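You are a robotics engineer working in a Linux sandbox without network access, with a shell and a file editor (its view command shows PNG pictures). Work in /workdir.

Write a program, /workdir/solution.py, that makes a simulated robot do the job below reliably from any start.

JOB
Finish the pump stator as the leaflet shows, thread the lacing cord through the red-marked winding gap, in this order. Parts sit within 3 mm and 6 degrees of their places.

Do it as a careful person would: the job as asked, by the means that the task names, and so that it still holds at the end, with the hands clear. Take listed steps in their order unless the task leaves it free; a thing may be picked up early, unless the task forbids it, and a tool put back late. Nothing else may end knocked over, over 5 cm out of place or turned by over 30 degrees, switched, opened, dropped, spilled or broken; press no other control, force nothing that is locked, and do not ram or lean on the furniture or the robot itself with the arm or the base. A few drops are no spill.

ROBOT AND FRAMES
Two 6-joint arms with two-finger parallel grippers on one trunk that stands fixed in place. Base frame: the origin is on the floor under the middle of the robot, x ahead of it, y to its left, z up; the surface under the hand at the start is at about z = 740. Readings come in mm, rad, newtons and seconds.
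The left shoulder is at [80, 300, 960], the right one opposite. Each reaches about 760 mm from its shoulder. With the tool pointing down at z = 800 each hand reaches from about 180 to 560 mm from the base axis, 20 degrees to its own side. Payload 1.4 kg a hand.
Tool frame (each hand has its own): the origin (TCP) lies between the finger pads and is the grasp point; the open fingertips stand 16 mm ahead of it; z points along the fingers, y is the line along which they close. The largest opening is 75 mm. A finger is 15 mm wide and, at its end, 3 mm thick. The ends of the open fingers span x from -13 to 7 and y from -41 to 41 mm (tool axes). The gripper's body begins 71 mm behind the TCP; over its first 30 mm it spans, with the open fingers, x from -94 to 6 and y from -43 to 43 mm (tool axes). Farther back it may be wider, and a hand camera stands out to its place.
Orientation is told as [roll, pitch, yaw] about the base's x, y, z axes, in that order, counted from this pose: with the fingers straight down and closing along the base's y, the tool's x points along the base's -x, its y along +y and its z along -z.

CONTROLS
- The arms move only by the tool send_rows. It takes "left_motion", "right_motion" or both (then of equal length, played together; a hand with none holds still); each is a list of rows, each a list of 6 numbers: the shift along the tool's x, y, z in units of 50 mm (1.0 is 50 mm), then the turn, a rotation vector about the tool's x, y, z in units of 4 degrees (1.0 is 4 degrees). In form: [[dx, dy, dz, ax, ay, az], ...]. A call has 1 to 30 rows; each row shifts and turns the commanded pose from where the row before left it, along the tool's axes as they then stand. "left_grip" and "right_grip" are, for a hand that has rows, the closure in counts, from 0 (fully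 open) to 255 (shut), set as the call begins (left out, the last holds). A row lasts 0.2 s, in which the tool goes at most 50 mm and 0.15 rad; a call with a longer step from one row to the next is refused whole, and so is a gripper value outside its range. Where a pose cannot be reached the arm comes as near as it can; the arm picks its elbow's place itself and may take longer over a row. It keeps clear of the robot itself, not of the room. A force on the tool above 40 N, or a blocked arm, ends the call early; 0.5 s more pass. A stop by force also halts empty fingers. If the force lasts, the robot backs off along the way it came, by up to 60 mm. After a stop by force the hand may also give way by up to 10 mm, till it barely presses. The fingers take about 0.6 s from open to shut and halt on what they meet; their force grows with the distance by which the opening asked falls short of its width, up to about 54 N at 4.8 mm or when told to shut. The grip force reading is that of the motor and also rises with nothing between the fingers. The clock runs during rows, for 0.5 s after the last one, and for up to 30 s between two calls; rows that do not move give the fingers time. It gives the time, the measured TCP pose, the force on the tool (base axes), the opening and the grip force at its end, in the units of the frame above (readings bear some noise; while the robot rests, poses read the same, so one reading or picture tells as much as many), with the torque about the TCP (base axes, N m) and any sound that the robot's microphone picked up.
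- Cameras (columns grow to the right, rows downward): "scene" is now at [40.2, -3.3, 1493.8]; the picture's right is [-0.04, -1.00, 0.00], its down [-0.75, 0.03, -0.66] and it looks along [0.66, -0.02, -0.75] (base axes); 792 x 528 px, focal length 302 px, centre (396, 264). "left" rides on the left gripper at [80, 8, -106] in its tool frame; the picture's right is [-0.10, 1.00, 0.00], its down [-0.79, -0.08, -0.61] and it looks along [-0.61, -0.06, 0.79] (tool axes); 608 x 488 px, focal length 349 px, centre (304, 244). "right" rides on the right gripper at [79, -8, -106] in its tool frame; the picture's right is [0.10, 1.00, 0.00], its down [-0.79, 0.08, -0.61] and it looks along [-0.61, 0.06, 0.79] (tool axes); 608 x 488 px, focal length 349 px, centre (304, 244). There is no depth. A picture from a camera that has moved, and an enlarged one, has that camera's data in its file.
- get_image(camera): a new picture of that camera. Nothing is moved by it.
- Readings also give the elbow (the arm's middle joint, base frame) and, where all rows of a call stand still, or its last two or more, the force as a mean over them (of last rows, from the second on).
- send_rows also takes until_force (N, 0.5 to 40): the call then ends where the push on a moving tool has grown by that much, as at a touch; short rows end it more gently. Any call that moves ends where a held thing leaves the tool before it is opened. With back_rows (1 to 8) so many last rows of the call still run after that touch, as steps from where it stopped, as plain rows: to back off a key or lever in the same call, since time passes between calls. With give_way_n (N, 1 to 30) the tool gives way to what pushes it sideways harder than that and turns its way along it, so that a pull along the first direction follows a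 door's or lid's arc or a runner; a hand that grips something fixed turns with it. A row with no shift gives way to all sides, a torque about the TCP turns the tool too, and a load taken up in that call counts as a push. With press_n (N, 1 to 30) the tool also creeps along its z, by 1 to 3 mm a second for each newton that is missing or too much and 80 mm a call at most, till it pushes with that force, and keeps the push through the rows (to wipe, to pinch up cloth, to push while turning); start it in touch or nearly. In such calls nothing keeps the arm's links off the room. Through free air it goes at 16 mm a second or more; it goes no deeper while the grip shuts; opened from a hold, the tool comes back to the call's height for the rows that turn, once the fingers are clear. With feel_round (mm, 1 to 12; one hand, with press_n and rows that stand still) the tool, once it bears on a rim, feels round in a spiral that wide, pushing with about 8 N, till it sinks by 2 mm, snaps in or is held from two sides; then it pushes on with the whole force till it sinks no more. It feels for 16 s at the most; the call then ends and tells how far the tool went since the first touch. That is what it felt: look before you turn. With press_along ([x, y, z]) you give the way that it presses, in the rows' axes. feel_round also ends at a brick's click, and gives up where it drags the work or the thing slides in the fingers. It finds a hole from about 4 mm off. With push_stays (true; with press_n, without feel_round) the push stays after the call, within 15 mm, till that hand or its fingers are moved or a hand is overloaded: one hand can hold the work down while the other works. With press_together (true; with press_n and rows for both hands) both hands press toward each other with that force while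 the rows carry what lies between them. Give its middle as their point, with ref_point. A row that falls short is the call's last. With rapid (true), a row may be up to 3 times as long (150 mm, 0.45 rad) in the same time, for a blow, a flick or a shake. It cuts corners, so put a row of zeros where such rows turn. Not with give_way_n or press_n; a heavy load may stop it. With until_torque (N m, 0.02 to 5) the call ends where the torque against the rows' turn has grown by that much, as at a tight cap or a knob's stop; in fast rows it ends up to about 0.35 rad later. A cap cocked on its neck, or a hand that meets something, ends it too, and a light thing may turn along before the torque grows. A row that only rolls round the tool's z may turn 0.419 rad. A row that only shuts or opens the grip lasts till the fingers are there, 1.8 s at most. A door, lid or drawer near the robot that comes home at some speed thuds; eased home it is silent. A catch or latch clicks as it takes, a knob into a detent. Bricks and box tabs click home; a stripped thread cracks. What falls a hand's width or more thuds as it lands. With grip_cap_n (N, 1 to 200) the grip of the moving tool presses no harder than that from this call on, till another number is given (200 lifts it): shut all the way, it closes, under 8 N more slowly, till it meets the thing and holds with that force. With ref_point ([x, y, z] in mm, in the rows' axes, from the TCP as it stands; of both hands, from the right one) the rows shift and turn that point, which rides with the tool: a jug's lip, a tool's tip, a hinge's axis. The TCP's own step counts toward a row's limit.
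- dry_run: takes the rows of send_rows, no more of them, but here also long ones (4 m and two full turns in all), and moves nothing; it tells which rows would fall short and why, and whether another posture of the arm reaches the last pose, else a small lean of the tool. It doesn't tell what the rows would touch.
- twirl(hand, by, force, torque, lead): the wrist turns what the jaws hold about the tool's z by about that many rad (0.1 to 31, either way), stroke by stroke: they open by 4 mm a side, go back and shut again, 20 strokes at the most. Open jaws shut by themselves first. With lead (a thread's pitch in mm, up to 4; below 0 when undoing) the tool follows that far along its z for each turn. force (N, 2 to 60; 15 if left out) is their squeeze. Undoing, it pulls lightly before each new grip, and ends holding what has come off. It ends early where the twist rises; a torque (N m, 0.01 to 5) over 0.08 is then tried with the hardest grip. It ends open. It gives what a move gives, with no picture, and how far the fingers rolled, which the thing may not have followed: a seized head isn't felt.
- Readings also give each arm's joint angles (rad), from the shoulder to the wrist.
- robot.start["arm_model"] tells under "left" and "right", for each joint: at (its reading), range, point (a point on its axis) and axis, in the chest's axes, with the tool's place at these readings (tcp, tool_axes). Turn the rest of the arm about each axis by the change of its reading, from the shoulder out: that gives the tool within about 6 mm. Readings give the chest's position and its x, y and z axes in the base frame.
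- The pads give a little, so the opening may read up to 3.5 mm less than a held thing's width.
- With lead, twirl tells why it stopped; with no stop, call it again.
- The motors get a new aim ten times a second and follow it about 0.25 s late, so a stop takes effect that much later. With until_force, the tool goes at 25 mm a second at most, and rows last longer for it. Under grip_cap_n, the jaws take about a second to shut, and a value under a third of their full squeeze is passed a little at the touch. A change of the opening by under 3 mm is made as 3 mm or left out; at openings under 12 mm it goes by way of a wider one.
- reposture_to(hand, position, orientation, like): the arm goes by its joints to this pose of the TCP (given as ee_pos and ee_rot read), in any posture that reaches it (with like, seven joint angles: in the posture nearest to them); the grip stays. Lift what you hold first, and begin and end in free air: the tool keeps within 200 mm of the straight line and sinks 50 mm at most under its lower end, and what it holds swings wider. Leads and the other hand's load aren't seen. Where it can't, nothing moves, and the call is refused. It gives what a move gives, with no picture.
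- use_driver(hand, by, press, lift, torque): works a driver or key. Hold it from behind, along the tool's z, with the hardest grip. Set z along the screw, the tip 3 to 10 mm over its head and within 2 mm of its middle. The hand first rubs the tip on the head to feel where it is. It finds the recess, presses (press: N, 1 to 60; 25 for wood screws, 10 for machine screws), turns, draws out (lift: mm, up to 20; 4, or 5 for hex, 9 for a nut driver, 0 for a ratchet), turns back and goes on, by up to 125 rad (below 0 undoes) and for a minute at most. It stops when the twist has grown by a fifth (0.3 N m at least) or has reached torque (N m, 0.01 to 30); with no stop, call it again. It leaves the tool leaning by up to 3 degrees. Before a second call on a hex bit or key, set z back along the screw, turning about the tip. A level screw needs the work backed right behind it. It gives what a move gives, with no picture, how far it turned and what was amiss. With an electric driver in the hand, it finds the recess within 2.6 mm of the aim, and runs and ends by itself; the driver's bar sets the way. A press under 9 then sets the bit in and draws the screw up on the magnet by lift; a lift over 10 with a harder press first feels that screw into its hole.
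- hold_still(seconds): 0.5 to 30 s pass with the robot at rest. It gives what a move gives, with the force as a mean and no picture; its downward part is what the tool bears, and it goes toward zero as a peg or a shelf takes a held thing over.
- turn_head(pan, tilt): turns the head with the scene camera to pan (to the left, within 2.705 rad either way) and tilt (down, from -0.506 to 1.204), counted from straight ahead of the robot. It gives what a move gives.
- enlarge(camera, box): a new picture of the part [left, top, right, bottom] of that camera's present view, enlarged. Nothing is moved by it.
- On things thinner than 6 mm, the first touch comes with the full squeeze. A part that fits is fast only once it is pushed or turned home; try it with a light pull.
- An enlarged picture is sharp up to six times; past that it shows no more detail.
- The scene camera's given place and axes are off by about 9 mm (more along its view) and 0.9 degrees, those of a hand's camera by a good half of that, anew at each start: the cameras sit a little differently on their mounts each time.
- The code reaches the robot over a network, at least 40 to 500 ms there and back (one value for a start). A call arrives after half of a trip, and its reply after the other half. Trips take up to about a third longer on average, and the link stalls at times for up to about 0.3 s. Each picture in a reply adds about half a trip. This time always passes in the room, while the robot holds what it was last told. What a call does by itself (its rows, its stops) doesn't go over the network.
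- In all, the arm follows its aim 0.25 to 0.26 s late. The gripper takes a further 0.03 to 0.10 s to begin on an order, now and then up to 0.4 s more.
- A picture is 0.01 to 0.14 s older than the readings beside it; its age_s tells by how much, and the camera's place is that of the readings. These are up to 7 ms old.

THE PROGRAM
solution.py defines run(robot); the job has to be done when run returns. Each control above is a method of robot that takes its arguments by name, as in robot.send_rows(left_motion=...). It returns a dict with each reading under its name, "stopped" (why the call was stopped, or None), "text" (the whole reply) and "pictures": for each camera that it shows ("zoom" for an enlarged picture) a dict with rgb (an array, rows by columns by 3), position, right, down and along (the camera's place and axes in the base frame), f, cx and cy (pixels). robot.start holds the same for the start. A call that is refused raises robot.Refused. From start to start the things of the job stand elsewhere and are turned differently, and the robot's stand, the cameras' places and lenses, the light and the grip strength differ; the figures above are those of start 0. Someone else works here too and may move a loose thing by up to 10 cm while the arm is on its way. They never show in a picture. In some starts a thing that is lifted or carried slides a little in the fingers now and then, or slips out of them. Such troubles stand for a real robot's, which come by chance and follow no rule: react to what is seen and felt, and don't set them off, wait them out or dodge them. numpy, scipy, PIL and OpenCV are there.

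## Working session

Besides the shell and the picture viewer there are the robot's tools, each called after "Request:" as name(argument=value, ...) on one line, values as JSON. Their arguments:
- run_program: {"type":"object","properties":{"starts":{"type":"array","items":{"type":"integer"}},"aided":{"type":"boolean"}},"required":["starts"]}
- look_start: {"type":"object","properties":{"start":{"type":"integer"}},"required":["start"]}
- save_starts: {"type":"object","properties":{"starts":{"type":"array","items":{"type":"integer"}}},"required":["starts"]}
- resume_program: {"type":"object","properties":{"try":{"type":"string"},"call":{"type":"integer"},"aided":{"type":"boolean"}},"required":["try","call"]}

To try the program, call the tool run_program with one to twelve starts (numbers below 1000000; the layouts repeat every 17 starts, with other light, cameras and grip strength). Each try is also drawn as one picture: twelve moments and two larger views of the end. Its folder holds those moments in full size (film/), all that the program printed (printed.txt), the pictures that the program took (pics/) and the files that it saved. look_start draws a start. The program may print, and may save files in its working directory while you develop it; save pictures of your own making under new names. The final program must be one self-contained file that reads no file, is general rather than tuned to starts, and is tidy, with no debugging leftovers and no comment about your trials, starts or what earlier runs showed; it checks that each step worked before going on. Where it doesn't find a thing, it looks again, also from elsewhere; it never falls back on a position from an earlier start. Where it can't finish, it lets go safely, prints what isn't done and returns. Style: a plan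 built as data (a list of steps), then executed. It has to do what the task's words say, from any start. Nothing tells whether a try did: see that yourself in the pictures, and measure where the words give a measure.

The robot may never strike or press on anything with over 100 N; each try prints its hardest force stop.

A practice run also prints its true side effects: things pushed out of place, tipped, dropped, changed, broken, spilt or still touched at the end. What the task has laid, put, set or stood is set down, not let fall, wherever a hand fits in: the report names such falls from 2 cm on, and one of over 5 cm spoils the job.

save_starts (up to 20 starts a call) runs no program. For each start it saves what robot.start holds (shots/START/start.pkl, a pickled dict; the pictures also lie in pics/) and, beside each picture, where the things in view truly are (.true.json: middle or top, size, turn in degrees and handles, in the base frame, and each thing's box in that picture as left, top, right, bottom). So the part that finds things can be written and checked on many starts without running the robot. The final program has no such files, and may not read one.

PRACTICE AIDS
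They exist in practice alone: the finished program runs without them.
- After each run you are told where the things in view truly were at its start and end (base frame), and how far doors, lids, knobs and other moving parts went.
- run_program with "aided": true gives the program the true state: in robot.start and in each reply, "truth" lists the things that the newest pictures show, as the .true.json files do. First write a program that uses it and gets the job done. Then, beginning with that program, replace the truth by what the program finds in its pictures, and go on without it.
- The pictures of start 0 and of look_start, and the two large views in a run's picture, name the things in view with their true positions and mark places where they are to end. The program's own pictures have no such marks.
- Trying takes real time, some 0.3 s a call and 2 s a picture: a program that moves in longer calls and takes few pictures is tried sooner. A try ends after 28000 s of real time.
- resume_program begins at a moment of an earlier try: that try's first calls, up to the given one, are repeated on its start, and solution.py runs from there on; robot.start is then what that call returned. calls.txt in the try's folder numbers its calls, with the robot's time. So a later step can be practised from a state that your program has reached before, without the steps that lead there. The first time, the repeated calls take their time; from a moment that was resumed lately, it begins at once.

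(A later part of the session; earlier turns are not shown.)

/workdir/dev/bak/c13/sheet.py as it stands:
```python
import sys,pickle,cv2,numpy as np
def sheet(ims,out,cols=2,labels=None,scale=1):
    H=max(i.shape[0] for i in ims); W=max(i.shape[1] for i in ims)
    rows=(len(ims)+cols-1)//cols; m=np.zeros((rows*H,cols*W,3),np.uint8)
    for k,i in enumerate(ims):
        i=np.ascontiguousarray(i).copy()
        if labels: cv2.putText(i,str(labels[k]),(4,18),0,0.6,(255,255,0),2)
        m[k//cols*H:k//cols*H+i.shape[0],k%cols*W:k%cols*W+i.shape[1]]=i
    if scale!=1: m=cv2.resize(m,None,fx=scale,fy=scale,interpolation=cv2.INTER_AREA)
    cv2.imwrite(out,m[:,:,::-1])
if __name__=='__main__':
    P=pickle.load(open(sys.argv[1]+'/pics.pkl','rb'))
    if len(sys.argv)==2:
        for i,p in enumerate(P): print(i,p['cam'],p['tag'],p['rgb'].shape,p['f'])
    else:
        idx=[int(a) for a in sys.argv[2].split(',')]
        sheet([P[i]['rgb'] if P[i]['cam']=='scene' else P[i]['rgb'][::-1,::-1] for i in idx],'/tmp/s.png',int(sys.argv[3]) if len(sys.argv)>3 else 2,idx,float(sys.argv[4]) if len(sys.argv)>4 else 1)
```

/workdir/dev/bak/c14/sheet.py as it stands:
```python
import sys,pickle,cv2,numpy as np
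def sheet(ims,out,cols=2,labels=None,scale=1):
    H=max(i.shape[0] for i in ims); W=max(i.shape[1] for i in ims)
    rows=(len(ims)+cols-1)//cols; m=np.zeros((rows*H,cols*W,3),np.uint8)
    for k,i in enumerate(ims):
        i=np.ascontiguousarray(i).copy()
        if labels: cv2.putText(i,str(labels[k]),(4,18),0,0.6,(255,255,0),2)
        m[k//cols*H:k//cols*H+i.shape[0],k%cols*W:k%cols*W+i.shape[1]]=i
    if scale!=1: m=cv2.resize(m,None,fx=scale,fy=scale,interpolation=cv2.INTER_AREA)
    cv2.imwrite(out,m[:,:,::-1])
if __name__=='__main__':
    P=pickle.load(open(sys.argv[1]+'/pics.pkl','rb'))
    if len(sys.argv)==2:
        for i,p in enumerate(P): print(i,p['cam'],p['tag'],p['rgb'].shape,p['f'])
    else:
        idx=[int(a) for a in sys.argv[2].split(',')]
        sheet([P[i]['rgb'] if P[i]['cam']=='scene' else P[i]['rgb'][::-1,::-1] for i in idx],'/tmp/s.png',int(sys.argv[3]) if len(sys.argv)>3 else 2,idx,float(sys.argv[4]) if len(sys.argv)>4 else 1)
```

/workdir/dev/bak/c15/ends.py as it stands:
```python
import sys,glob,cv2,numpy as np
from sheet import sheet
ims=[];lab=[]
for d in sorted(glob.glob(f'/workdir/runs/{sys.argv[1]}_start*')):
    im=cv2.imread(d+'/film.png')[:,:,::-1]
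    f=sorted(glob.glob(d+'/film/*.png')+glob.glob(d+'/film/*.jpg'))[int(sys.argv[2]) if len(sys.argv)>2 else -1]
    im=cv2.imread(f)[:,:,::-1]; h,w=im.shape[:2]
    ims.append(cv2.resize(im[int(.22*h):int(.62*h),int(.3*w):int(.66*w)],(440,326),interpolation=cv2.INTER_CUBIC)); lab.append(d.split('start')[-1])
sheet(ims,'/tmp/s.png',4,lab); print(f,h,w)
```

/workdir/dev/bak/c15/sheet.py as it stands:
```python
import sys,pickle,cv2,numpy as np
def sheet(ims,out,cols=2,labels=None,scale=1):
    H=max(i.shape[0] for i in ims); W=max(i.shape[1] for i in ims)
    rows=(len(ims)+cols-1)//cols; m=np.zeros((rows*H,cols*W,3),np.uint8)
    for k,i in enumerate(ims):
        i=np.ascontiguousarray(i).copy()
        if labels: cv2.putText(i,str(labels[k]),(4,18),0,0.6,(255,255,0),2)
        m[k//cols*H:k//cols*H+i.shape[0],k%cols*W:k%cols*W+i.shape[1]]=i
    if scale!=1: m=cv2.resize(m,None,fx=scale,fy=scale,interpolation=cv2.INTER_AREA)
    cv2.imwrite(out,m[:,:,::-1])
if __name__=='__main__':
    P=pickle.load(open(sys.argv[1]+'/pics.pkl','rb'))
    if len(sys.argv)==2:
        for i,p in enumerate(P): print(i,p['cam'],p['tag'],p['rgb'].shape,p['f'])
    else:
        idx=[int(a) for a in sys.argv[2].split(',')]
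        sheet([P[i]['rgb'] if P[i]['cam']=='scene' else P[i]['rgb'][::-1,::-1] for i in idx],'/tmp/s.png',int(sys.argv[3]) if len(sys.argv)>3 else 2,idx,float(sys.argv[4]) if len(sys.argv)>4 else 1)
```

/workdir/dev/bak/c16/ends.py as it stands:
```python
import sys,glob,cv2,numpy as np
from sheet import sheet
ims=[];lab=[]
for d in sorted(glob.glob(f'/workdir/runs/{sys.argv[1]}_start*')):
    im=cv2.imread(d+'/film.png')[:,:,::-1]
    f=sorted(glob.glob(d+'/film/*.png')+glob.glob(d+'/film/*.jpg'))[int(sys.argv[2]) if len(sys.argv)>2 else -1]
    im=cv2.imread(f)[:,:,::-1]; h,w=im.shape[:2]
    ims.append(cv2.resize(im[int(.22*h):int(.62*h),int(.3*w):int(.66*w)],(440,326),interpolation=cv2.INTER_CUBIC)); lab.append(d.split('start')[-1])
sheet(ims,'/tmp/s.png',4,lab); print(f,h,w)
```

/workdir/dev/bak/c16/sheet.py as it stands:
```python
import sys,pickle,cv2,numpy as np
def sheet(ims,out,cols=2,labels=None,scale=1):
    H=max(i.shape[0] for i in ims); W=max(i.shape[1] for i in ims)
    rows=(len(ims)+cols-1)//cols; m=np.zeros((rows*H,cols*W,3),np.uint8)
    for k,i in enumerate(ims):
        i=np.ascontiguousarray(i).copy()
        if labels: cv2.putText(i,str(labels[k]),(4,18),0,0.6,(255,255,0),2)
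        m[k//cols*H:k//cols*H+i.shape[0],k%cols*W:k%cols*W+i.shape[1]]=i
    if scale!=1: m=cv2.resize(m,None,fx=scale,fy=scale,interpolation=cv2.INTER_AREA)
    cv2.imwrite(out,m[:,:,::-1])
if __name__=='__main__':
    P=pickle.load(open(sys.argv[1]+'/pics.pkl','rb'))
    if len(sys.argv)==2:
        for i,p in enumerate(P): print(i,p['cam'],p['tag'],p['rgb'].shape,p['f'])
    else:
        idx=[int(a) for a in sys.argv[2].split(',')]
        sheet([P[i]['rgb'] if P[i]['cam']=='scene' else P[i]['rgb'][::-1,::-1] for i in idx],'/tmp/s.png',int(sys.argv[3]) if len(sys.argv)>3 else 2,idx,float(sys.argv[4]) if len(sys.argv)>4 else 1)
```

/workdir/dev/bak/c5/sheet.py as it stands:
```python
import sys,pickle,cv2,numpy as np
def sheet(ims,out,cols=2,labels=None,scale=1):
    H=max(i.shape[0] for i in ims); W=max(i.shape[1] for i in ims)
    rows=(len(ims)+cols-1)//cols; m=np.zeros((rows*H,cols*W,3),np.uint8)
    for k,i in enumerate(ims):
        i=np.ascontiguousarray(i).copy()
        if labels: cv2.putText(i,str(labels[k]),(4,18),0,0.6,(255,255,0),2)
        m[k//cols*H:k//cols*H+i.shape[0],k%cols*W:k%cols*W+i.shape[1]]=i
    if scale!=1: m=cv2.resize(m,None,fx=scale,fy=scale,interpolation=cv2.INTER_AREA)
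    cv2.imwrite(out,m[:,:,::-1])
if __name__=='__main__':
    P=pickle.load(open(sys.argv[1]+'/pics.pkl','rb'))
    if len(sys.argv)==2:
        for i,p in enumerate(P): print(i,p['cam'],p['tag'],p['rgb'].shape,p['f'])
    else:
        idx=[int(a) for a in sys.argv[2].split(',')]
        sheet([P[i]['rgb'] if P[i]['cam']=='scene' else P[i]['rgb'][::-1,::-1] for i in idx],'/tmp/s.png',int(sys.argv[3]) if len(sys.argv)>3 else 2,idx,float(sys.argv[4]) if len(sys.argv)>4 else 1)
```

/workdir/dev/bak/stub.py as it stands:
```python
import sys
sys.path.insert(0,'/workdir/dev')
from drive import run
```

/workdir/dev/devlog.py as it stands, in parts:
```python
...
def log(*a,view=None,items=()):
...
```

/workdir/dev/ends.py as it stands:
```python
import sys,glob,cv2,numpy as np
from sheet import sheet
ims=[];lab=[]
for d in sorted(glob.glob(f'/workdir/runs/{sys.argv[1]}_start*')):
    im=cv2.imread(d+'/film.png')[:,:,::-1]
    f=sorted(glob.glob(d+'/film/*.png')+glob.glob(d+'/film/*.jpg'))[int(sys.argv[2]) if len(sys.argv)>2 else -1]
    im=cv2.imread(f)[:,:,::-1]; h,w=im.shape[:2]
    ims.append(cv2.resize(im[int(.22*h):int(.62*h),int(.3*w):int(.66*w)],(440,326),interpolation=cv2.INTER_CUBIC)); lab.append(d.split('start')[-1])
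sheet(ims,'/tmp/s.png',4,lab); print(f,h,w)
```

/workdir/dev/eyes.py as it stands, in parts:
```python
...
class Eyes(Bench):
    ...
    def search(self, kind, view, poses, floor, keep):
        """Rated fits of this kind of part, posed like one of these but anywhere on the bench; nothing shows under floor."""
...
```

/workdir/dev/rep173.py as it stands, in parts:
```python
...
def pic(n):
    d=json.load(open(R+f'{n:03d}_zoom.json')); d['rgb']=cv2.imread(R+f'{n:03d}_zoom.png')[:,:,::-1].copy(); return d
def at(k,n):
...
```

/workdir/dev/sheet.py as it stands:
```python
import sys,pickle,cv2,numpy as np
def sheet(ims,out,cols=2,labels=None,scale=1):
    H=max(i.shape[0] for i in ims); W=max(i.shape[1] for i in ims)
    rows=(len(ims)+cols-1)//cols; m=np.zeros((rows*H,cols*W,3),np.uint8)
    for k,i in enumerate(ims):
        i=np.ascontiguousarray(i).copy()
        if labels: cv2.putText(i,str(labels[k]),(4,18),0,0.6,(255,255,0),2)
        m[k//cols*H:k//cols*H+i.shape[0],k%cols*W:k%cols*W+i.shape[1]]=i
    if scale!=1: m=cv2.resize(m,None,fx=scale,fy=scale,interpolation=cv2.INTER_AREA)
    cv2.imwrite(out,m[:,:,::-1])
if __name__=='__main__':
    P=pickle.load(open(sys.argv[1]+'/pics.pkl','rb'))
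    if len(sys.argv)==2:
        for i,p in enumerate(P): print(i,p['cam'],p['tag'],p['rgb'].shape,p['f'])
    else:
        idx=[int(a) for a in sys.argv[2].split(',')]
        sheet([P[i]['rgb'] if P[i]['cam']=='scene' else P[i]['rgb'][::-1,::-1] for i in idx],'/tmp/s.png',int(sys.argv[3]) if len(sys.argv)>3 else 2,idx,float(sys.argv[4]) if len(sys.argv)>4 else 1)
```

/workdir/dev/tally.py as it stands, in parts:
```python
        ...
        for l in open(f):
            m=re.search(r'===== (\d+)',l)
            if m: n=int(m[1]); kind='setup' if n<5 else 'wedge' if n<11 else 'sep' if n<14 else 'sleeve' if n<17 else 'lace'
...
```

```bash
cd /workdir/dev; cat > pics.py <<'E'
"""pics.py RUN first last [step] [cols]: a sheet of a run's own pictures"""
import sys,glob,cv2,numpy as np
from sheet import sheet
run,a,b=sys.argv[1],int(sys.argv[2]),int(sys.argv[3]); step=int(sys.argv[4]) if len(sys.argv)>4 else 1; cols=int(sys.argv[5]) if len(sys.argv)>5 else 6
fs=[f for f in sorted(glob.glob(f'/workdir/runs/{run}/pics/*.png')) if a<=int(f.split('/')[-1].split('_')[0])<=b][::step]
w=1920//cols
ims=[cv2.resize(cv2.imread(f)[::-1,::-1,::-1],(w,w*4//5),interpolation=cv2.INTER_AREA) for f in fs]
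sheet(ims,'/tmp/s.png',cols,[f.split('/')[-1][:3] for f in fs]); print(len(fs))
E
ls ../runs/067_start373/pics/*.png | sed 's#.*/##; s/_zoom.png//' | tail -60 | tr '\n' ' '; tail -130 ../runs/067_start373/calls.txt | awk '{printf "%s:%s%s ", $1,int($2),substr($4,1,1)}'
```

```text
356 358 360 362 364 367 369 372 373 374 375 377 378 380 381 382 383 384 386 388 391 393 395 397 399 401 403 405 407 410 413 416 417 421 422 423 426 428 430 431 433 434 435 436 437 439 441 444 446 448 450 452 453 454 455 456 457 458 460 462 288:458s 289:458e 290:459e 291:459e 292:460e 293:467s 294:469s 295:469e 296:469e 297:470e 298:474s 299:474e 300:475e 301:475e 302:482s 303:487s 304:488e 305:493s 306:494e 307:497s 308:497e 309:502s 310:502e 311:502e 312:503e 313:504e 314:504e 315:505e 316:509s 317:509e 318:512s 319:512e 320:517s 321:517e 322:521s 323:521e 324:526s 325:526e 326:528s 327:528e 328:531s 329:536s 330:536e 331:536e 332:537e 333:537e 334:541s 335:542e 336:542e 337:545s 338:545e 339:546e 340:546e 341:546e 342:547e 343:549s 344:550e 345:553s 346:553e 347:555s 348:555e 349:558s 350:558e 351:561s 352:561e 353:565s 354:565e 355:567s 356:568e 357:570s 358:570e 359:573s 360:573e 361:577s 362:577e 363:580s 364:580e 365:587s 366:587e 367:595s 368:598s 369:598e 370:606s 371:608s 372:608e 373:609e 374:618s 375:619s 376:619e 377:620e 378:620e 379:625s 380:630s 381:630e 382:633s 383:633e 384:636s 385:636e 386:637e 387:643s 388:643e 389:643e 390:644e 391:644e 392:645e 393:648s 394:648e 395:651s 396:651e 397:653s 398:654e 399:656s 400:656e 401:659s 402:659e 403:662s 404:662e 405:667s 406:667e 407:667e 408:668e 409:668e 410:668e 411:669e 412:669e 413:673s 414:673e 415:678s 416:678e 417:694s 
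```

```bash
cd /workdir/dev; ./py pics.py 067_start373 272 316 1 6
```

```text
14
```

View /tmp/s.png

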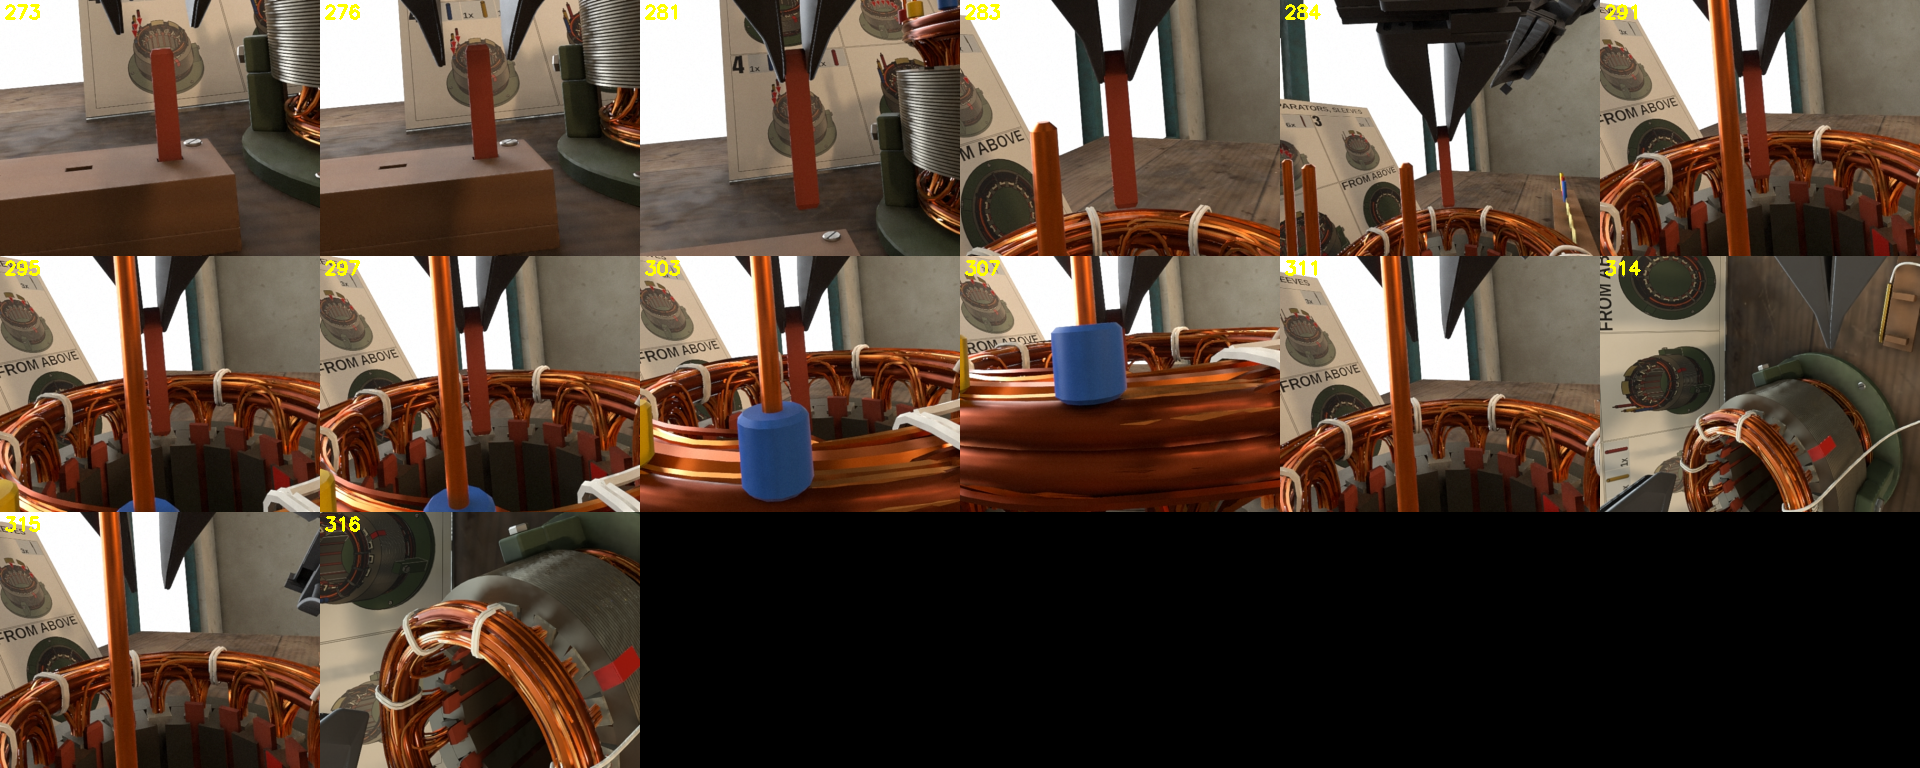

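```bash
cd /workdir/dev; sed -n 228,268p ../runs/067_start373/calls.txt | awk '{printf "%s:%s%s ", $1,int($2),substr($4,1,1)}'; echo; sed -n 1,167p grips.py; cat > ../solution.py <<'E'
import numpy as np
def run(robot):
    r=robot.get_image(camera="left")
    t=r['truth']; t=t if isinstance(t,list) else t['things']
    for x in t:
        if 'wedge' in x['name'] and x['centre'][2]>820: print({k:v for k,v in x.items() if k!='box'})
    print(robot.start['left_ee_pos'],robot.start['left_ee_rot']) if 'left_ee_pos' in robot.start else None
    r=robot.hold_still(seconds=0.5); print(r['left_ee_pos'],r['left_ee_rot'])
E
```

```text
228:361s 229:362s 230:363s 231:363e 232:366s 233:368s 234:368e 235:374s 236:374e 237:377s 238:377e 239:379s 240:379e 241:381s 242:382s 243:384s 244:387s 245:387e 246:393s 247:393e 248:394e 249:396s 250:397s 251:398s 252:399s 253:400s 254:401e 255:403s 256:405s 257:406s 258:406e 259:409s 260:409e 261:411s 262:412s 263:414s 264:415s 265:416s 266:416e 267:418s 268:419s 
from eyes import *

# ---------------------------------------------------------------- choosing grips


def scarce(margin, ample, weight):
    """The cost of a margin that is less than ample."""
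    return weight * max(1 / margin - 1 / ample, 0)


class Hold:
    """A way to hold a part: the tool's pose in the part's frame, the width between the pads, how much wider they come, their force."""

    def __init__(self, T, width, cost=0.0, gape=13.0, force=200):
        self.T, self.width, self.cost, self.gape, self.force = T, width, cost, gape, force

    @property
    def opening(self):
        return self.width + self.gape


def pinch(height, heading, tilt, bite):
    """The tool's pose with its fingertips bite mm beyond a part's middle line at this height."""
    return shift(Z * height) @ tool_axes(heading, tilt) @ shift(Z * (bite - Gripper.TIP))


def sheet_pinch(side, along, tilt, dip=7.0):
    """Pads on a separator's faces, coming from one side, their lowest corner dip mm under its top edge."""
    slope = np.tan(np.radians(tilt))
    behind, ahead = min(17 - along, dip * slope), min(17 + along, dip / slope, 12 * np.cos(np.radians(tilt)))
    middle = along + (behind - ahead) / 2
    chord = shift(-X * Separator.RADIUS) @ station(side * np.degrees(middle / Separator.RADIUS), Separator.RADIUS)
    corner = shift(0, side * (along - middle), Separator.LENGTH - dip)
    return chord @ corner @ tool_axes(-90 * side, tilt) @ shift(-Gripper.FRONT, 0, -Gripper.TIP)


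def rim_pinch(roll, along, tilt, heading):
    """A light hold on the curved rims of a lying separator, along which its bend keeps it stiff."""
    lying = Separator.lying(roll)
    floor = apply(lying, Separator(HERE).spots)[:, 2].min()
    tool = turn(Z, heading) @ shift(along, 0, floor + 0.4) @ tool_axes(0, tilt) @ shift(-Gripper.FRONT, 0, -Gripper.TIP)
    return Hold(inv(lying) @ tool, Separator.LENGTH, 30, force=3)


def level_pinch(kind, roll, along, tilt, dip, heading=0):
    """A hold on the sides of a lying part, the pads' lowest corner ahead of its middle and under its top by these mm."""
    height, width = np.roll(kind.HALF, roll // 90)
    tool = shift(along, 0, height - dip) @ tool_axes(heading, tilt) @ shift(-Gripper.FRONT, 0, -Gripper.TIP)
    return Hold(inv(kind.lying(roll)) @ tool, 2 * width, 10 / dip + 15 / (kind.LENGTH / 2 - abs(along)))


@functools.lru_cache(None)
def holds_for(kind):
    if kind is Wedge:
        holds = [Hold(pinch(59, 0, tilt, 5), 9, abs(tilt - 53) / 4) for tilt in (20, 35, 44, 47, 50, 53, 56, 59, 62, 65, 80)]
        holds += [Hold(pinch(31, 0, tilt, 5), 9, 2) for tilt in (70, 90, 110)]
        holds += [Hold(pinch(height, 0, 90, 1.2), 9, 8) for height in (31, 50)]
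    elif kind is Separator:
        holds = [Hold(sheet_pinch(side, along, tilt), 1, abs(tilt - 45) / 8 + abs(along) / 10)
                 for side in (-1, 1) for along in (-12, -4, 4, 11) for tilt in (26, 34, 42, 50, 58, 64, 70, 74, 78)]
        holds += [rim_pinch(roll, along, tilt, heading) for heading in (-90, 90)
                  for roll, along, tilt in ((0, 0, 0), (0, -4, 22), (0, -4, 42), (180, 6, 0), (180, -15, 22), (180, -15, 42))]
    elif kind is Bodkin:
        holds = [level_pinch(kind, roll, along, tilt, dip) for roll, dips in ((0, (2.4, 3.5, 5)), (90, (3.2, 4.2)))
                 for dip in dips for tilt in (20, 26, 32, 38, 44, 50, 56) for along in (-22, -26)]
        holds += [level_pinch(kind, roll, along, tilt, dip, heading) for roll, dip in ((0, 2.4), (90, 4))
                  for along in (0, 16) for tilt in (0, 30) for heading in (0, 180)]
        holds += [Hold(hold.T, hold.width, hold.cost + 20, 6) for hold in holds[-16:]]
    else:
        holds = [Hold(pinch(41, 0, tilt, 5), 7.6, abs(tilt - 50) / 6) for tilt in range(35, 72, 5)]
        holds += [Hold(pinch(height, 0, 90, 3.5), 7.6, 8) for height in (8, 37)]
    return [Hold(S @ hold.T, hold.width, hold.cost, hold.gape, hold.force) for S in kind.symmetries() for hold in holds]


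class Seat:
    """Where a part belongs. Lifts are counted from its pose T along out, the way by which it comes in.

    It enters at STROKE, aimed within PLAY; ENTRY deeper it is within ASTRAY of the middle, unless it has gone past.
    It is let go between LEAST and DROP, and the hand goes back by RETREAT. FORCE tells that it bears on something.
    ways are the poses, with their costs, in which it may be brought; rests are those in which it may then be found.
    The other hand's camera helps once it has been tried ALONE times, or where its own doesn't show the part's ends.
    """

    ENTRY, ASTRAY, FORCE, RETREAT, LOOSE, ALONE = 8, 3.0, 3.5, 40, spread(0.8, 2), 0
    out, part, arm, watched, released = Z, None, None, False, np.inf

    def over(self, way, lift):
        return shift(self.out * lift) @ way

    def find(self, views):
        """The pose in which these pictures show its part at rest, no farther out than where it was let go, or None."""
        rests = [T for T in self.rests if self.offset(T)[0] < self.released + 4]
        likely = sorted(rests, key=lambda T: -refine(self.part, views, T, self.LOOSE, (8, 4)).merit)[:8]
        fit = max((refine(self.part, views, T, self.LOOSE, (8, 5, 3, 2)) for T in likely), key=lambda fit: fit.merit)
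        log("SEATED", fit.share, fit.count, twist_to(HERE, inv(self.T) @ fit.T))
        return fit.T if fit.share > 0.45 and fit.count >= 20 else None

    def remedy(self, part):
        """The way, the points and the goal of the push that sets the part right, if it needs one."""
        if self.offset(part.T)[0] > 2.8:
            return -Z, apply(part.T, level_ring(np.multiply(part.HALF, 0.7), part.LENGTH)), self.T
        return None

    def offset(self, T):
        """The lift of this pose, and how far its middle line misses the mouth's middle."""
        lift = (T[:3, 3] - self.T[:3, 3]) @ self.out
        miss = apply(T, Z * max(self.STROKE - lift, 0)) - self.T[:3, 3]
        return lift, miss - miss @ self.out * self.out


class Slot(Seat):
    kind, STROKE, LEAST, DROP, PLAY = Wedge, Wedge.LENGTH - Stator.WEDGE_REST, 27, 36, 1.0
    ASTRAY, ALONE = 4.5, 2

    def __init__(self, angle):
        self.name, self.T = f"slot wedge at {angle:g} degrees", station(angle, Stator.SLOT, -self.STROKE)
        self.ways = [(self.T, 0)]

    def find(self, views):
        """Seen across the bore, a wedge is an even dark red in front of the striped copper; find where that ends."""
        lifts = np.arange(-6, 45, 0.5)
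        face = apply(self.T, [[(-Wedge.HALF[0], y, Wedge.LENGTH + lift) for y in np.linspace(-2.6, 2.6, 13)] for lift in lifts])
        tops = []
        for view in views:
            if unit(self.T[:3, 3] + Z * self.STROKE - view.T[:3, 3]) @ self.T[:3, 0] > 0.6 and view.shows(face[:16, 6]).all():
                colour = np.log(sample(view.plain, view.project(face)[0]) + 6)
                even = (colour.mean(2).std(1) < 0.2) & ((colour[..., 0] - colour[..., 1]).mean(1) > 0.7)
                tops.append(lifts[np.argmin(even)])
        tops = [top for top in tops if top > -4]
        log("SEATED", tops)
        return self.over(self.T, max(min(tops) - 2, 0)) if tops else None


class Pocket(Seat):
    kind, STROKE, LEAST, DROP, PLAY = Separator, Stator.RING[3] - Stator.GROOVE_FLOOR, 0, 9, 1.0

    def __init__(self, angle):
        self.name, self.T = f"phase separator at {angle:g} degrees", station(angle, Stator.GROOVE, Stator.GROOVE_FLOOR)
        self.ways = [(self.T @ turn(Y, lean), lean / 2) for lean in range(0, 25, 4)]
        self.rests = [self.T @ shift(X * foot * Stator.GROOVE_PLAY) @ turn(Y, lean)
                      for foot, lean in ((0, 0), (-1, 0), (1, 0), (-1, 5), (-1, 10), (1, -5), (1, -10))]
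        self.bias = -0.45

    def remedy(self, part):
        outward, along = self.T[:3, 0], self.T[:3, 1]
        lean, aside = outward @ part.T[:3, 2], along @ (part.centre - self.T[:3, 3])
        if abs(lean) > 0.07:
            way = -outward * np.sign(lean)
            goal = shift(way * 0.75 + outward * self.bias) @ self.T
            self.bias -= 0.6 * np.sign(lean)
            return way, apply(part.T, [part.on_sheet(angle, part.LENGTH - 6) for angle in (-6, 0, 6)]), goal
        if abs(aside) > 2.3:
            rim = apply(part.T, [part.on_sheet(np.sign(along @ part.T[:3, 1] * aside) * part.SPAN, part.LENGTH - 8)])
            return unit(np.cross(rim[0], Z)) * np.sign(aside), rim, self.T
        return None


class Lead(Seat):
    STROKE, LEAST, DROP, PLAY = Stator.LEAD_TOP - Stator.COLLAR_TOP, 3, 18, 0.7

    def __init__(self, kind):
        self.name, self.kind = f"{kind.NAME} on its lead", kind
        self.T = station(Stator.LEADS[kind.COLOUR], Stator.LEAD, Stator.COLLAR_TOP)
        self.ways = [(self.T @ turn(Z, angle), 0) for angle in range(0, 360, 15)]
        self.rests = [self.over(self.T, lift) for lift in range(0, 30, 3)]
```

Request:
resume_program(try="067_start373", call=251, aided=true)

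```text
start 373: the program ran to its end; ended at 400 s after 2 calls; force stops 0; side effects: ws wedge5 is still touched; picture: runs/068_start373/film.png
truly, at the start (base frame, mm): slot wedge middle [446.0, 465.0, 779.0], turned -90.0 degrees; slot wedge middle [446.0, 429.0, 779.0], turned -90.0 degrees; slot wedge middle [446.0, 393.0, 779.0], turned -90.0 degrees; slot wedge middle [446.0, 357.0, 779.0], turned -90.0 degrees; slot wedge middle [446.0, 321.0, 779.0], turned -90.0 degrees; slot wedge middle [446.0, 285.0, 779.0], turned -90.0 degrees; phase separator middle [425.0, -100.0, 766.0], turned -90.0 degrees; phase separator middle [425.0, -148.0, 766.0], turned -90.0 degrees; phase separator middle [425.0, -196.0, 766.0], turned -90.0 degrees; red lead sleeve middle [425.0, -282.0, 782.0], turned -90.0 degrees; yellow lead sleeve middle [425.0, -319.0, 782.0], turned -90.0 degrees; blue lead sleeve middle [425.0, -245.0, 782.0], turned -90.0 degrees; lacing cord middle [406.0, 47.0, 772.0]; red-marked winding gap top [454.0, 104.0, 843.0], turned -45.0 degrees; lacing bodkin middle [443.0, -6.0, 742.0], turned -90.0 degrees; blue patch lead middle [500.0, 649.0, 743.0]
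truly, at the end (base frame, mm): slot wedge middle [533.0, 170.0, 813.0], turned -57.0 degrees; slot wedge middle [520.0, 182.0, 813.0], turned -33.0 degrees; slot wedge middle [539.0, 154.0, 813.0], turned -77.0 degrees; slot wedge middle [539.0, 136.0, 813.0], turned -101.0 degrees; slot wedge middle [532.0, 120.0, 813.0], turned -123.0 degrees; slot wedge middle [517.0, 113.0, 884.0], turned -146.0 degrees; phase separator middle [425.0, -100.0, 766.0], turned -90.0 degrees; phase separator middle [425.0, -148.0, 766.0], turned -90.0 degrees; phase separator middle [425.0, -196.0, 766.0], turned -90.0 degrees; red lead sleeve middle [425.0, -282.0, 782.0], turned -90.0 degrees; yellow lead sleeve middle [425.0, -319.0, 782.0], turned -90.0 degrees; blue lead sleeve middle [425.0, -245.0, 782.0], turned -90.0 degrees; lacing cord middle [406.0, 47.0, 772.0]; red-marked winding gap top [454.0, 104.0, 843.0], turned -45.0 degrees; lacing bodkin middle [443.0, -6.0, 742.0], turned -90.0 degrees; pump stator leaflet middle [758.0, 133.0, 873.0], turned -85.0 degrees
{'name': 'slot wedge', 'centre': [517.0, 113.0, 884.0], 'size': [9.0, 3.0, 62.0], 'yaw': -146.0, 'tilt': 0, 'foot_top_z': [853.0, 915.0]}
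[516.0, 116.3, 919.3] [0.066, -0.939, -1.045]
[516.0, 116.3, 919.3] [0.066, -0.939, -1.045]
```

Request:
resume_program(try="067_start373", call=260, aided=true)

```text
start 373: the program ran to its end; ended at 410 s after 2 calls; force stops 0; side effects: ws wedge5 is still touched; picture: runs/069_start373/film.png
truly, at the start (base frame, mm): slot wedge middle [446.0, 465.0, 779.0], turned -90.0 degrees; slot wedge middle [446.0, 429.0, 779.0], turned -90.0 degrees; slot wedge middle [446.0, 393.0, 779.0], turned -90.0 degrees; slot wedge middle [446.0, 357.0, 779.0], turned -90.0 degrees; slot wedge middle [446.0, 321.0, 779.0], turned -90.0 degrees; slot wedge middle [446.0, 285.0, 779.0], turned -90.0 degrees; phase separator middle [425.0, -100.0, 766.0], turned -90.0 degrees; phase separator middle [425.0, -148.0, 766.0], turned -90.0 degrees; phase separator middle [425.0, -196.0, 766.0], turned -90.0 degrees; red lead sleeve middle [425.0, -282.0, 782.0], turned -90.0 degrees; yellow lead sleeve middle [425.0, -319.0, 782.0], turned -90.0 degrees; blue lead sleeve middle [425.0, -245.0, 782.0], turned -90.0 degrees; lacing cord middle [406.0, 47.0, 772.0]; red-marked winding gap top [454.0, 104.0, 843.0], turned -45.0 degrees; lacing bodkin middle [443.0, -6.0, 742.0], turned -90.0 degrees; blue patch lead middle [500.0, 649.0, 743.0]
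truly, at the end (base frame, mm): slot wedge middle [533.0, 170.0, 813.0], turned -57.0 degrees; slot wedge middle [520.0, 182.0, 813.0], turned -33.0 degrees; slot wedge middle [539.0, 154.0, 813.0], turned -77.0 degrees; slot wedge middle [539.0, 136.0, 813.0], turned -101.0 degrees; slot wedge middle [532.0, 120.0, 813.0], turned -123.0 degrees; slot wedge middle [517.0, 113.0, 871.0], turned -146.0 degrees; phase separator middle [425.0, -100.0, 766.0], turned -90.0 degrees; phase separator middle [425.0, -148.0, 766.0], turned -90.0 degrees; phase separator middle [425.0, -196.0, 766.0], turned -90.0 degrees; red lead sleeve middle [425.0, -282.0, 782.0], turned -90.0 degrees; yellow lead sleeve middle [425.0, -319.0, 782.0], turned -90.0 degrees; blue lead sleeve middle [425.0, -245.0, 782.0], turned -90.0 degrees; lacing cord middle [406.0, 47.0, 772.0]; red-marked winding gap top [454.0, 104.0, 843.0], turned -45.0 degrees; lacing bodkin middle [443.0, -6.0, 742.0], turned -90.0 degrees; pump stator leaflet middle [758.0, 133.0, 873.0], turned -85.0 degrees
{'name': 'slot wedge', 'centre': [517.0, 113.0, 871.0], 'size': [9.0, 3.0, 62.0], 'yaw': -146.0, 'tilt': 1, 'foot_top_z': [840.0, 902.0]}
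[516.0, 116.3, 906.4] [0.059, -0.95, -1.042]
[516.0, 116.3, 906.4] [0.059, -0.95, -1.042]
```

```bash
cd /workdir/dev; grep -n "def sight_stator" -A32 eyes.py; grep -n "def photo" -A22 eyes.py;  grep -n "def vantage" -A42 eyes.py
```

```text
46:    def sight_stator(self, view, tries=1):
47-        """Set a hand camera's picture right by the stator in it, and learn from that. Gives the fit's covariance."""
48-        arm = view.arm
49-        doubt = np.diag(spread(1.5, 0.3) ** 2)
50-        if not arm.trimmed:
51-            doubt = 3 * doubt + 2 * self.calibration.doubt(arm, np.zeros(3))
52-        fit = locate(self.stator, [self.screen(view, self.stator)], HERE, doubt, tries)
53-        if fit.share < 0.42:
54-            other = locate(self.stator, [view], HERE, doubt + np.diag(spread(5, 0.6) ** 2), 12)
55-            log("  stator wide", fit.share, fit.count, "->", other.share, other.count, twist_to(HERE, other.T))
56-            fit = other if other.share > 0.52 and other.count > 80 else fit
57-        log("stator", arm.name, fit.share, fit.count, twist_to(HERE, fit.T), view=view, items=[(self.stator, fit.T)])
58-        if fit.count < 20 or fit.share < np.interp(fit.count, (20, 60, 120), (0.8, 0.5, 0.4)):
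59-            return None
60-        seen = inv(view.T) @ fit.T
61-        if not arm.trimmed and fit.count > 60:
62-            self.calibration.learn(arm, seen, fit.covariance)
63-        arm.trim(inv(arm.camera @ seen))
64-        view.T = arm.camera
65-        return fit.covariance
66-
67-    def vantages(self, arm, point, elevations, distances, count=8000):
68-        """Camera poses and their joint angles, drawn at random, that show the point clear of the arm's own fingers."""
69-        def draw(*spans):
70-            return self.chance.uniform(*np.transpose(spans), (count, len(spans)))
71-
72-        looks = Rotation.from_euler("ZYZ", draw((-180, 180), np.add(elevations, 90), (-180, 180)), degrees=True)
73-        cameras = np.tile(HERE, (count, 1, 1))
74-        cameras[:, :3, :3] = (looks * Rotation.from_euler("XY", draw((-22, -17), (-22, 22)), degrees=True)).as_matrix()
75-        cameras[:, :3, 3] = point - looks.apply(Z) * draw(distances)
76-        cameras = cameras[arm.spare(cameras @ inv(arm.mount)) > 12]
77-        return cameras, arm.joints_for(cameras @ inv(arm.mount))
78-
9:    def photo(self, arm, point, span):
10-        """A picture that covers span mm round the point, from an arm's camera or (None) the head's."""
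11-        T, (f, size) = (arm.camera, arm.lens) if arm else (self.head, self.head_lens)
12-        local = apply(inv(T), point)
13-        half = size / 2 / np.clip(size[1] * local[2] / (span * f), 1, 6)
14-        middle = np.clip(size / 2 + f * local[:2] / max(local[2], 1), half, size - half)
15-        box = [float(value) for value in (*(middle - half), *(middle + half))]
16-        view = View(self.robot.enlarge(camera=arm.name if arm else "scene", box=box)["pictures"]["zoom"], T)
17-        view.arm = arm
18-        return view
19-
20-    def screen(self, view, target):
21-        """Tell the view what may stand in front of the target."""
22-        view.screens = [self.solid_for(view.arm, view.T, target)]
23-        return view
24-
25-    def solid_for(self, watcher, camera, target, other=None):
26-        """What may hide the target from an arm's camera, with the other arm as it stands or in the posture given."""
27-        def solid(points):
28-            inside = np.zeros(len(points), bool)
29-            if target is not self.stator:
30-                near = (np.abs(points) < 96).all(1)
31-                inside[near] = self.stator.solid(points[near]) | (self.stator.lead_distance(points[near]) < 0.7)
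67:    def vantages(self, arm, point, elevations, distances, count=8000):
68-        """Camera poses and their joint angles, drawn at random, that show the point clear of the arm's own fingers."""
69-        def draw(*spans):
70-            return self.chance.uniform(*np.transpose(spans), (count, len(spans)))
71-
72-        looks = Rotation.from_euler("ZYZ", draw((-180, 180), np.add(elevations, 90), (-180, 180)), degrees=True)
73-        cameras = np.tile(HERE, (count, 1, 1))
74-        cameras[:, :3, :3] = (looks * Rotation.from_euler("XY", draw((-22, -17), (-22, 22)), degrees=True)).as_matrix()
75-        cameras[:, :3, 3] = point - looks.apply(Z) * draw(distances)
76-        cameras = cameras[arm.spare(cameras @ inv(arm.mount)) > 12]
77-        return cameras, arm.joints_for(cameras @ inv(arm.mount))
78-
79-    def shown(self, arm, camera, points, target, other=None):
80-        """The share of the points that this arm's camera would see from there."""
81-        local = apply(inv(camera), points)
82-        framed = (np.abs(local[:, :2]) < local[:, 2:] * arm.lens[1] / arm.lens[0] / 2.2).all(1)
83-        return (framed & ~hidden(points, camera[:3, 3], self.solid_for(arm, camera, target, other))).mean()
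84-
85-    @staticmethod
86-    def nearness(arm):
87-        return lambda sights, postures: np.abs(postures - arm.joints).max(1)
88-
89:    def vantage(self, arm, points, target, cost, elevations, distances, others=(), stay=False):
90-        """A cheap posture that shows the points and keeps clear of the other arm in these postures, from farther off if need be."""
91-        cameras, postures = self.vantages(arm, points.mean(0), elevations, distances)
92-        if stay and np.linalg.norm(points.mean(0) - arm.camera[:3, 3]) < distances[1] + 30:
93-            cameras, postures = np.r_[[arm.camera], cameras], np.r_[[arm.told + arm.offsets], postures]
94-        options = []
95-        for k in np.argsort(cost(unit(points.mean(0) - cameras[:, :3, 3]), postures))[:1500]:
96-            if all(self.elbow_room(arm, postures[k], other) > 35 for other in others) and self.clearance(arm, postures[k], 25) > 18:
97-                options.append((self.shown(arm, cameras[k], points, target, *others[:1]) - len(options) / 200, k))
98-                if options[-1][0] > 0.85 or len(options) > 40:
99-                    break
100-        if not options and distances[1] < 350:
101-            return self.vantage(arm, points, target, cost, elevations, (distances[1], distances[1] + 150), others, stay)
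102-        if not options:
103-            log("no vantage", arm.name)
104-            raise Unreachable(f"the {arm.name} camera has no place to look from")
105-        log("vantage", arm.name, max(options)[0], len(options), cameras[max(options)[1]][:3, 3] - points.mean(0))
106-        return postures[max(options)[1]]
107-
108-    def find_mount(self, arm):
109-        """Find where the camera sits on its hand from the open fingers in its picture."""
110-        R = arm.mount[:3, :3]
111-        doubt = np.diag(spread(1, 0.5) ** 2)
112-        doubt[:3, :3] = R @ np.diag([5.0, 5.0, 9.0]) ** 2 @ R.T
113-        view = self.photo(arm, apply(arm.tool, (0, 0, -5)), 125)
114-        view.T = arm.mount
115-        fit = locate(Fingers(arm.opening), [view], HERE, doubt, 24, 5)
116-        log("mount", arm.name, fit.share, twist_to(HERE, fit.T), view=view, items=[(Fingers(arm.opening), fit.T)])
117-        if fit.share > 0.75:
118-            self.calibration.set_mount(arm, inv(fit.T) @ arm.mount, fit.covariance)
119-        return fit.share > 0.75
120-
121-    def find_stator(self):
122-        """Find the copper ring in the head's picture, then the whole stator in an enlarged one."""
123-        picture = self.robot.get_image(camera="scene")["pictures"]["scene"]
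124-        view = View(picture)
125-        self.head, self.head_lens = view.told, (view.f, view.size)
126-        grid = np.stack(np.meshgrid(np.arange(300, 800, 4.0), np.arange(-450, 450, 4.0), 740 - BENCH + 25), -1)[:, :, 0]
127-        radius = 4 * np.hypot(*np.meshgrid(np.arange(-25, 26), np.arange(-25, 26)))
128-        ring, beside = np.abs(radius - 60) < 9, (radius < 35) | (np.abs(radius - 89) < 9)
129-        copper = sample(view.shades, view.project(grid)[0]) @ np.float32(COPPER)
130-        score = cv2.filter2D(copper, -1, ring / ring.sum() - beside / beside.sum())
131-        peaks = np.argwhere(score == cv2.dilate(score, np.ones((25, 25), np.uint8)))
```

```bash
cd /workdir/dev; cp bak/stub.py ../solution.py; ./py ends.py 067; cp /tmp/s.png /tmp/ends067.png; ./py spot.py 067_start369:570,58,830:w:2 067_start360:632,-30,830:w:2 067_start368:620,-92,830:w:2 067_start365:595,61,896:s:2 067_start370:545,111,896:s:2 067_start358:545,111,896:s:2 067_start360:595,61,896:s:2 067_start372:545,111,896:s:2; cp /tmp/s.png /tmp/spots067.png; for d in ../runs/067*; do case $d in *373) ;; *) rm -rf $d/pics;; esac; done
cat > wstat.py <<'E'
"""wstat.py RUNNO...: wedge attempts, watched or not"""
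import glob,re,sys,numpy as np,collections
C=collections.Counter(); M=collections.defaultdict(list)
for n in sys.argv[1:]:
  for f in sorted(glob.glob(f'/workdir/runs/{n}_*/log.txt')):
    step=-1; w=False; good=False
    for l in open(f):
        m=re.search(r'===== (\d+)',l)
        if m: step=int(m[1]); w=False; k=0
        if not 5<=step<=10: continue
        m=re.search(r' watched (\S+) (\d+)',l)
        if m: w=True; good=float(m[1])>0.6 and int(m[2])>=20; M['share'].append(float(m[1]))
        if ' held ' in l: good=False
        if ' AT ' in l: seen=good
        m=re.search(r'(ENTRY|RELEASE) (\w+) \(?\(?(\S+?)\)?,? \(?\[(.*?)\]',l)
        if m:
            v=np.array(m[4].replace(',',' ').split(),float)
            C[m[1],'watched' if w else 'alone','seenAT' if seen else '','seen' if good else '',m[2]]+=1
            M[m[1],w,m[2]].append(np.linalg.norm(v))
for k in sorted(C): print(k,C[k])
for k in M: print(k,len(M[k]),np.percentile(M[k],[0,5,50,90,97,100]).round(2))
E
./py wstat.py 049 050 052
```

```text
/workdir/runs/067_start374/film/11_1562s.png 400 640
('ENTRY', 'alone', '', '', 'False') 2
('ENTRY', 'alone', '', '', 'True') 140
('ENTRY', 'watched', '', '', 'False') 1
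('ENTRY', 'watched', '', '', 'True') 17
('ENTRY', 'watched', '', 'seen', 'True') 16
('ENTRY', 'watched', 'seenAT', '', 'False') 3
('ENTRY', 'watched', 'seenAT', '', 'True') 18
('ENTRY', 'watched', 'seenAT', 'seen', 'False') 4
('ENTRY', 'watched', 'seenAT', 'seen', 'True') 25
('RELEASE', 'alone', '', '', 'True') 140
('RELEASE', 'watched', '', '', 'True') 26
('RELEASE', 'watched', '', 'seen', 'True') 7
('RELEASE', 'watched', 'seenAT', '', 'True') 25
('RELEASE', 'watched', 'seenAT', 'seen', 'True') 18
('ENTRY', False, 'True') 140 [0.18 0.48 1.31 2.75 3.57 4.07]
('RELEASE', False, 'True') 140 [0.13 0.39 1.12 3.13 3.65 3.98]
share 537 [0.   0.44 0.66 0.92 1.   1.  ]
('ENTRY', True, 'True') 76 [0.1  0.18 0.83 2.36 3.02 4.27]
('RELEASE', True, 'True') 76 [0.06 0.11 0.74 2.26 3.24 3.63]
('ENTRY', True, 'False') 8 [ 1.95  2.23  4.48  7.08  9.27 10.21]
('ENTRY', False, 'False') 2 [2.31 2.41 3.3  4.1  4.24 4.3 ]
```

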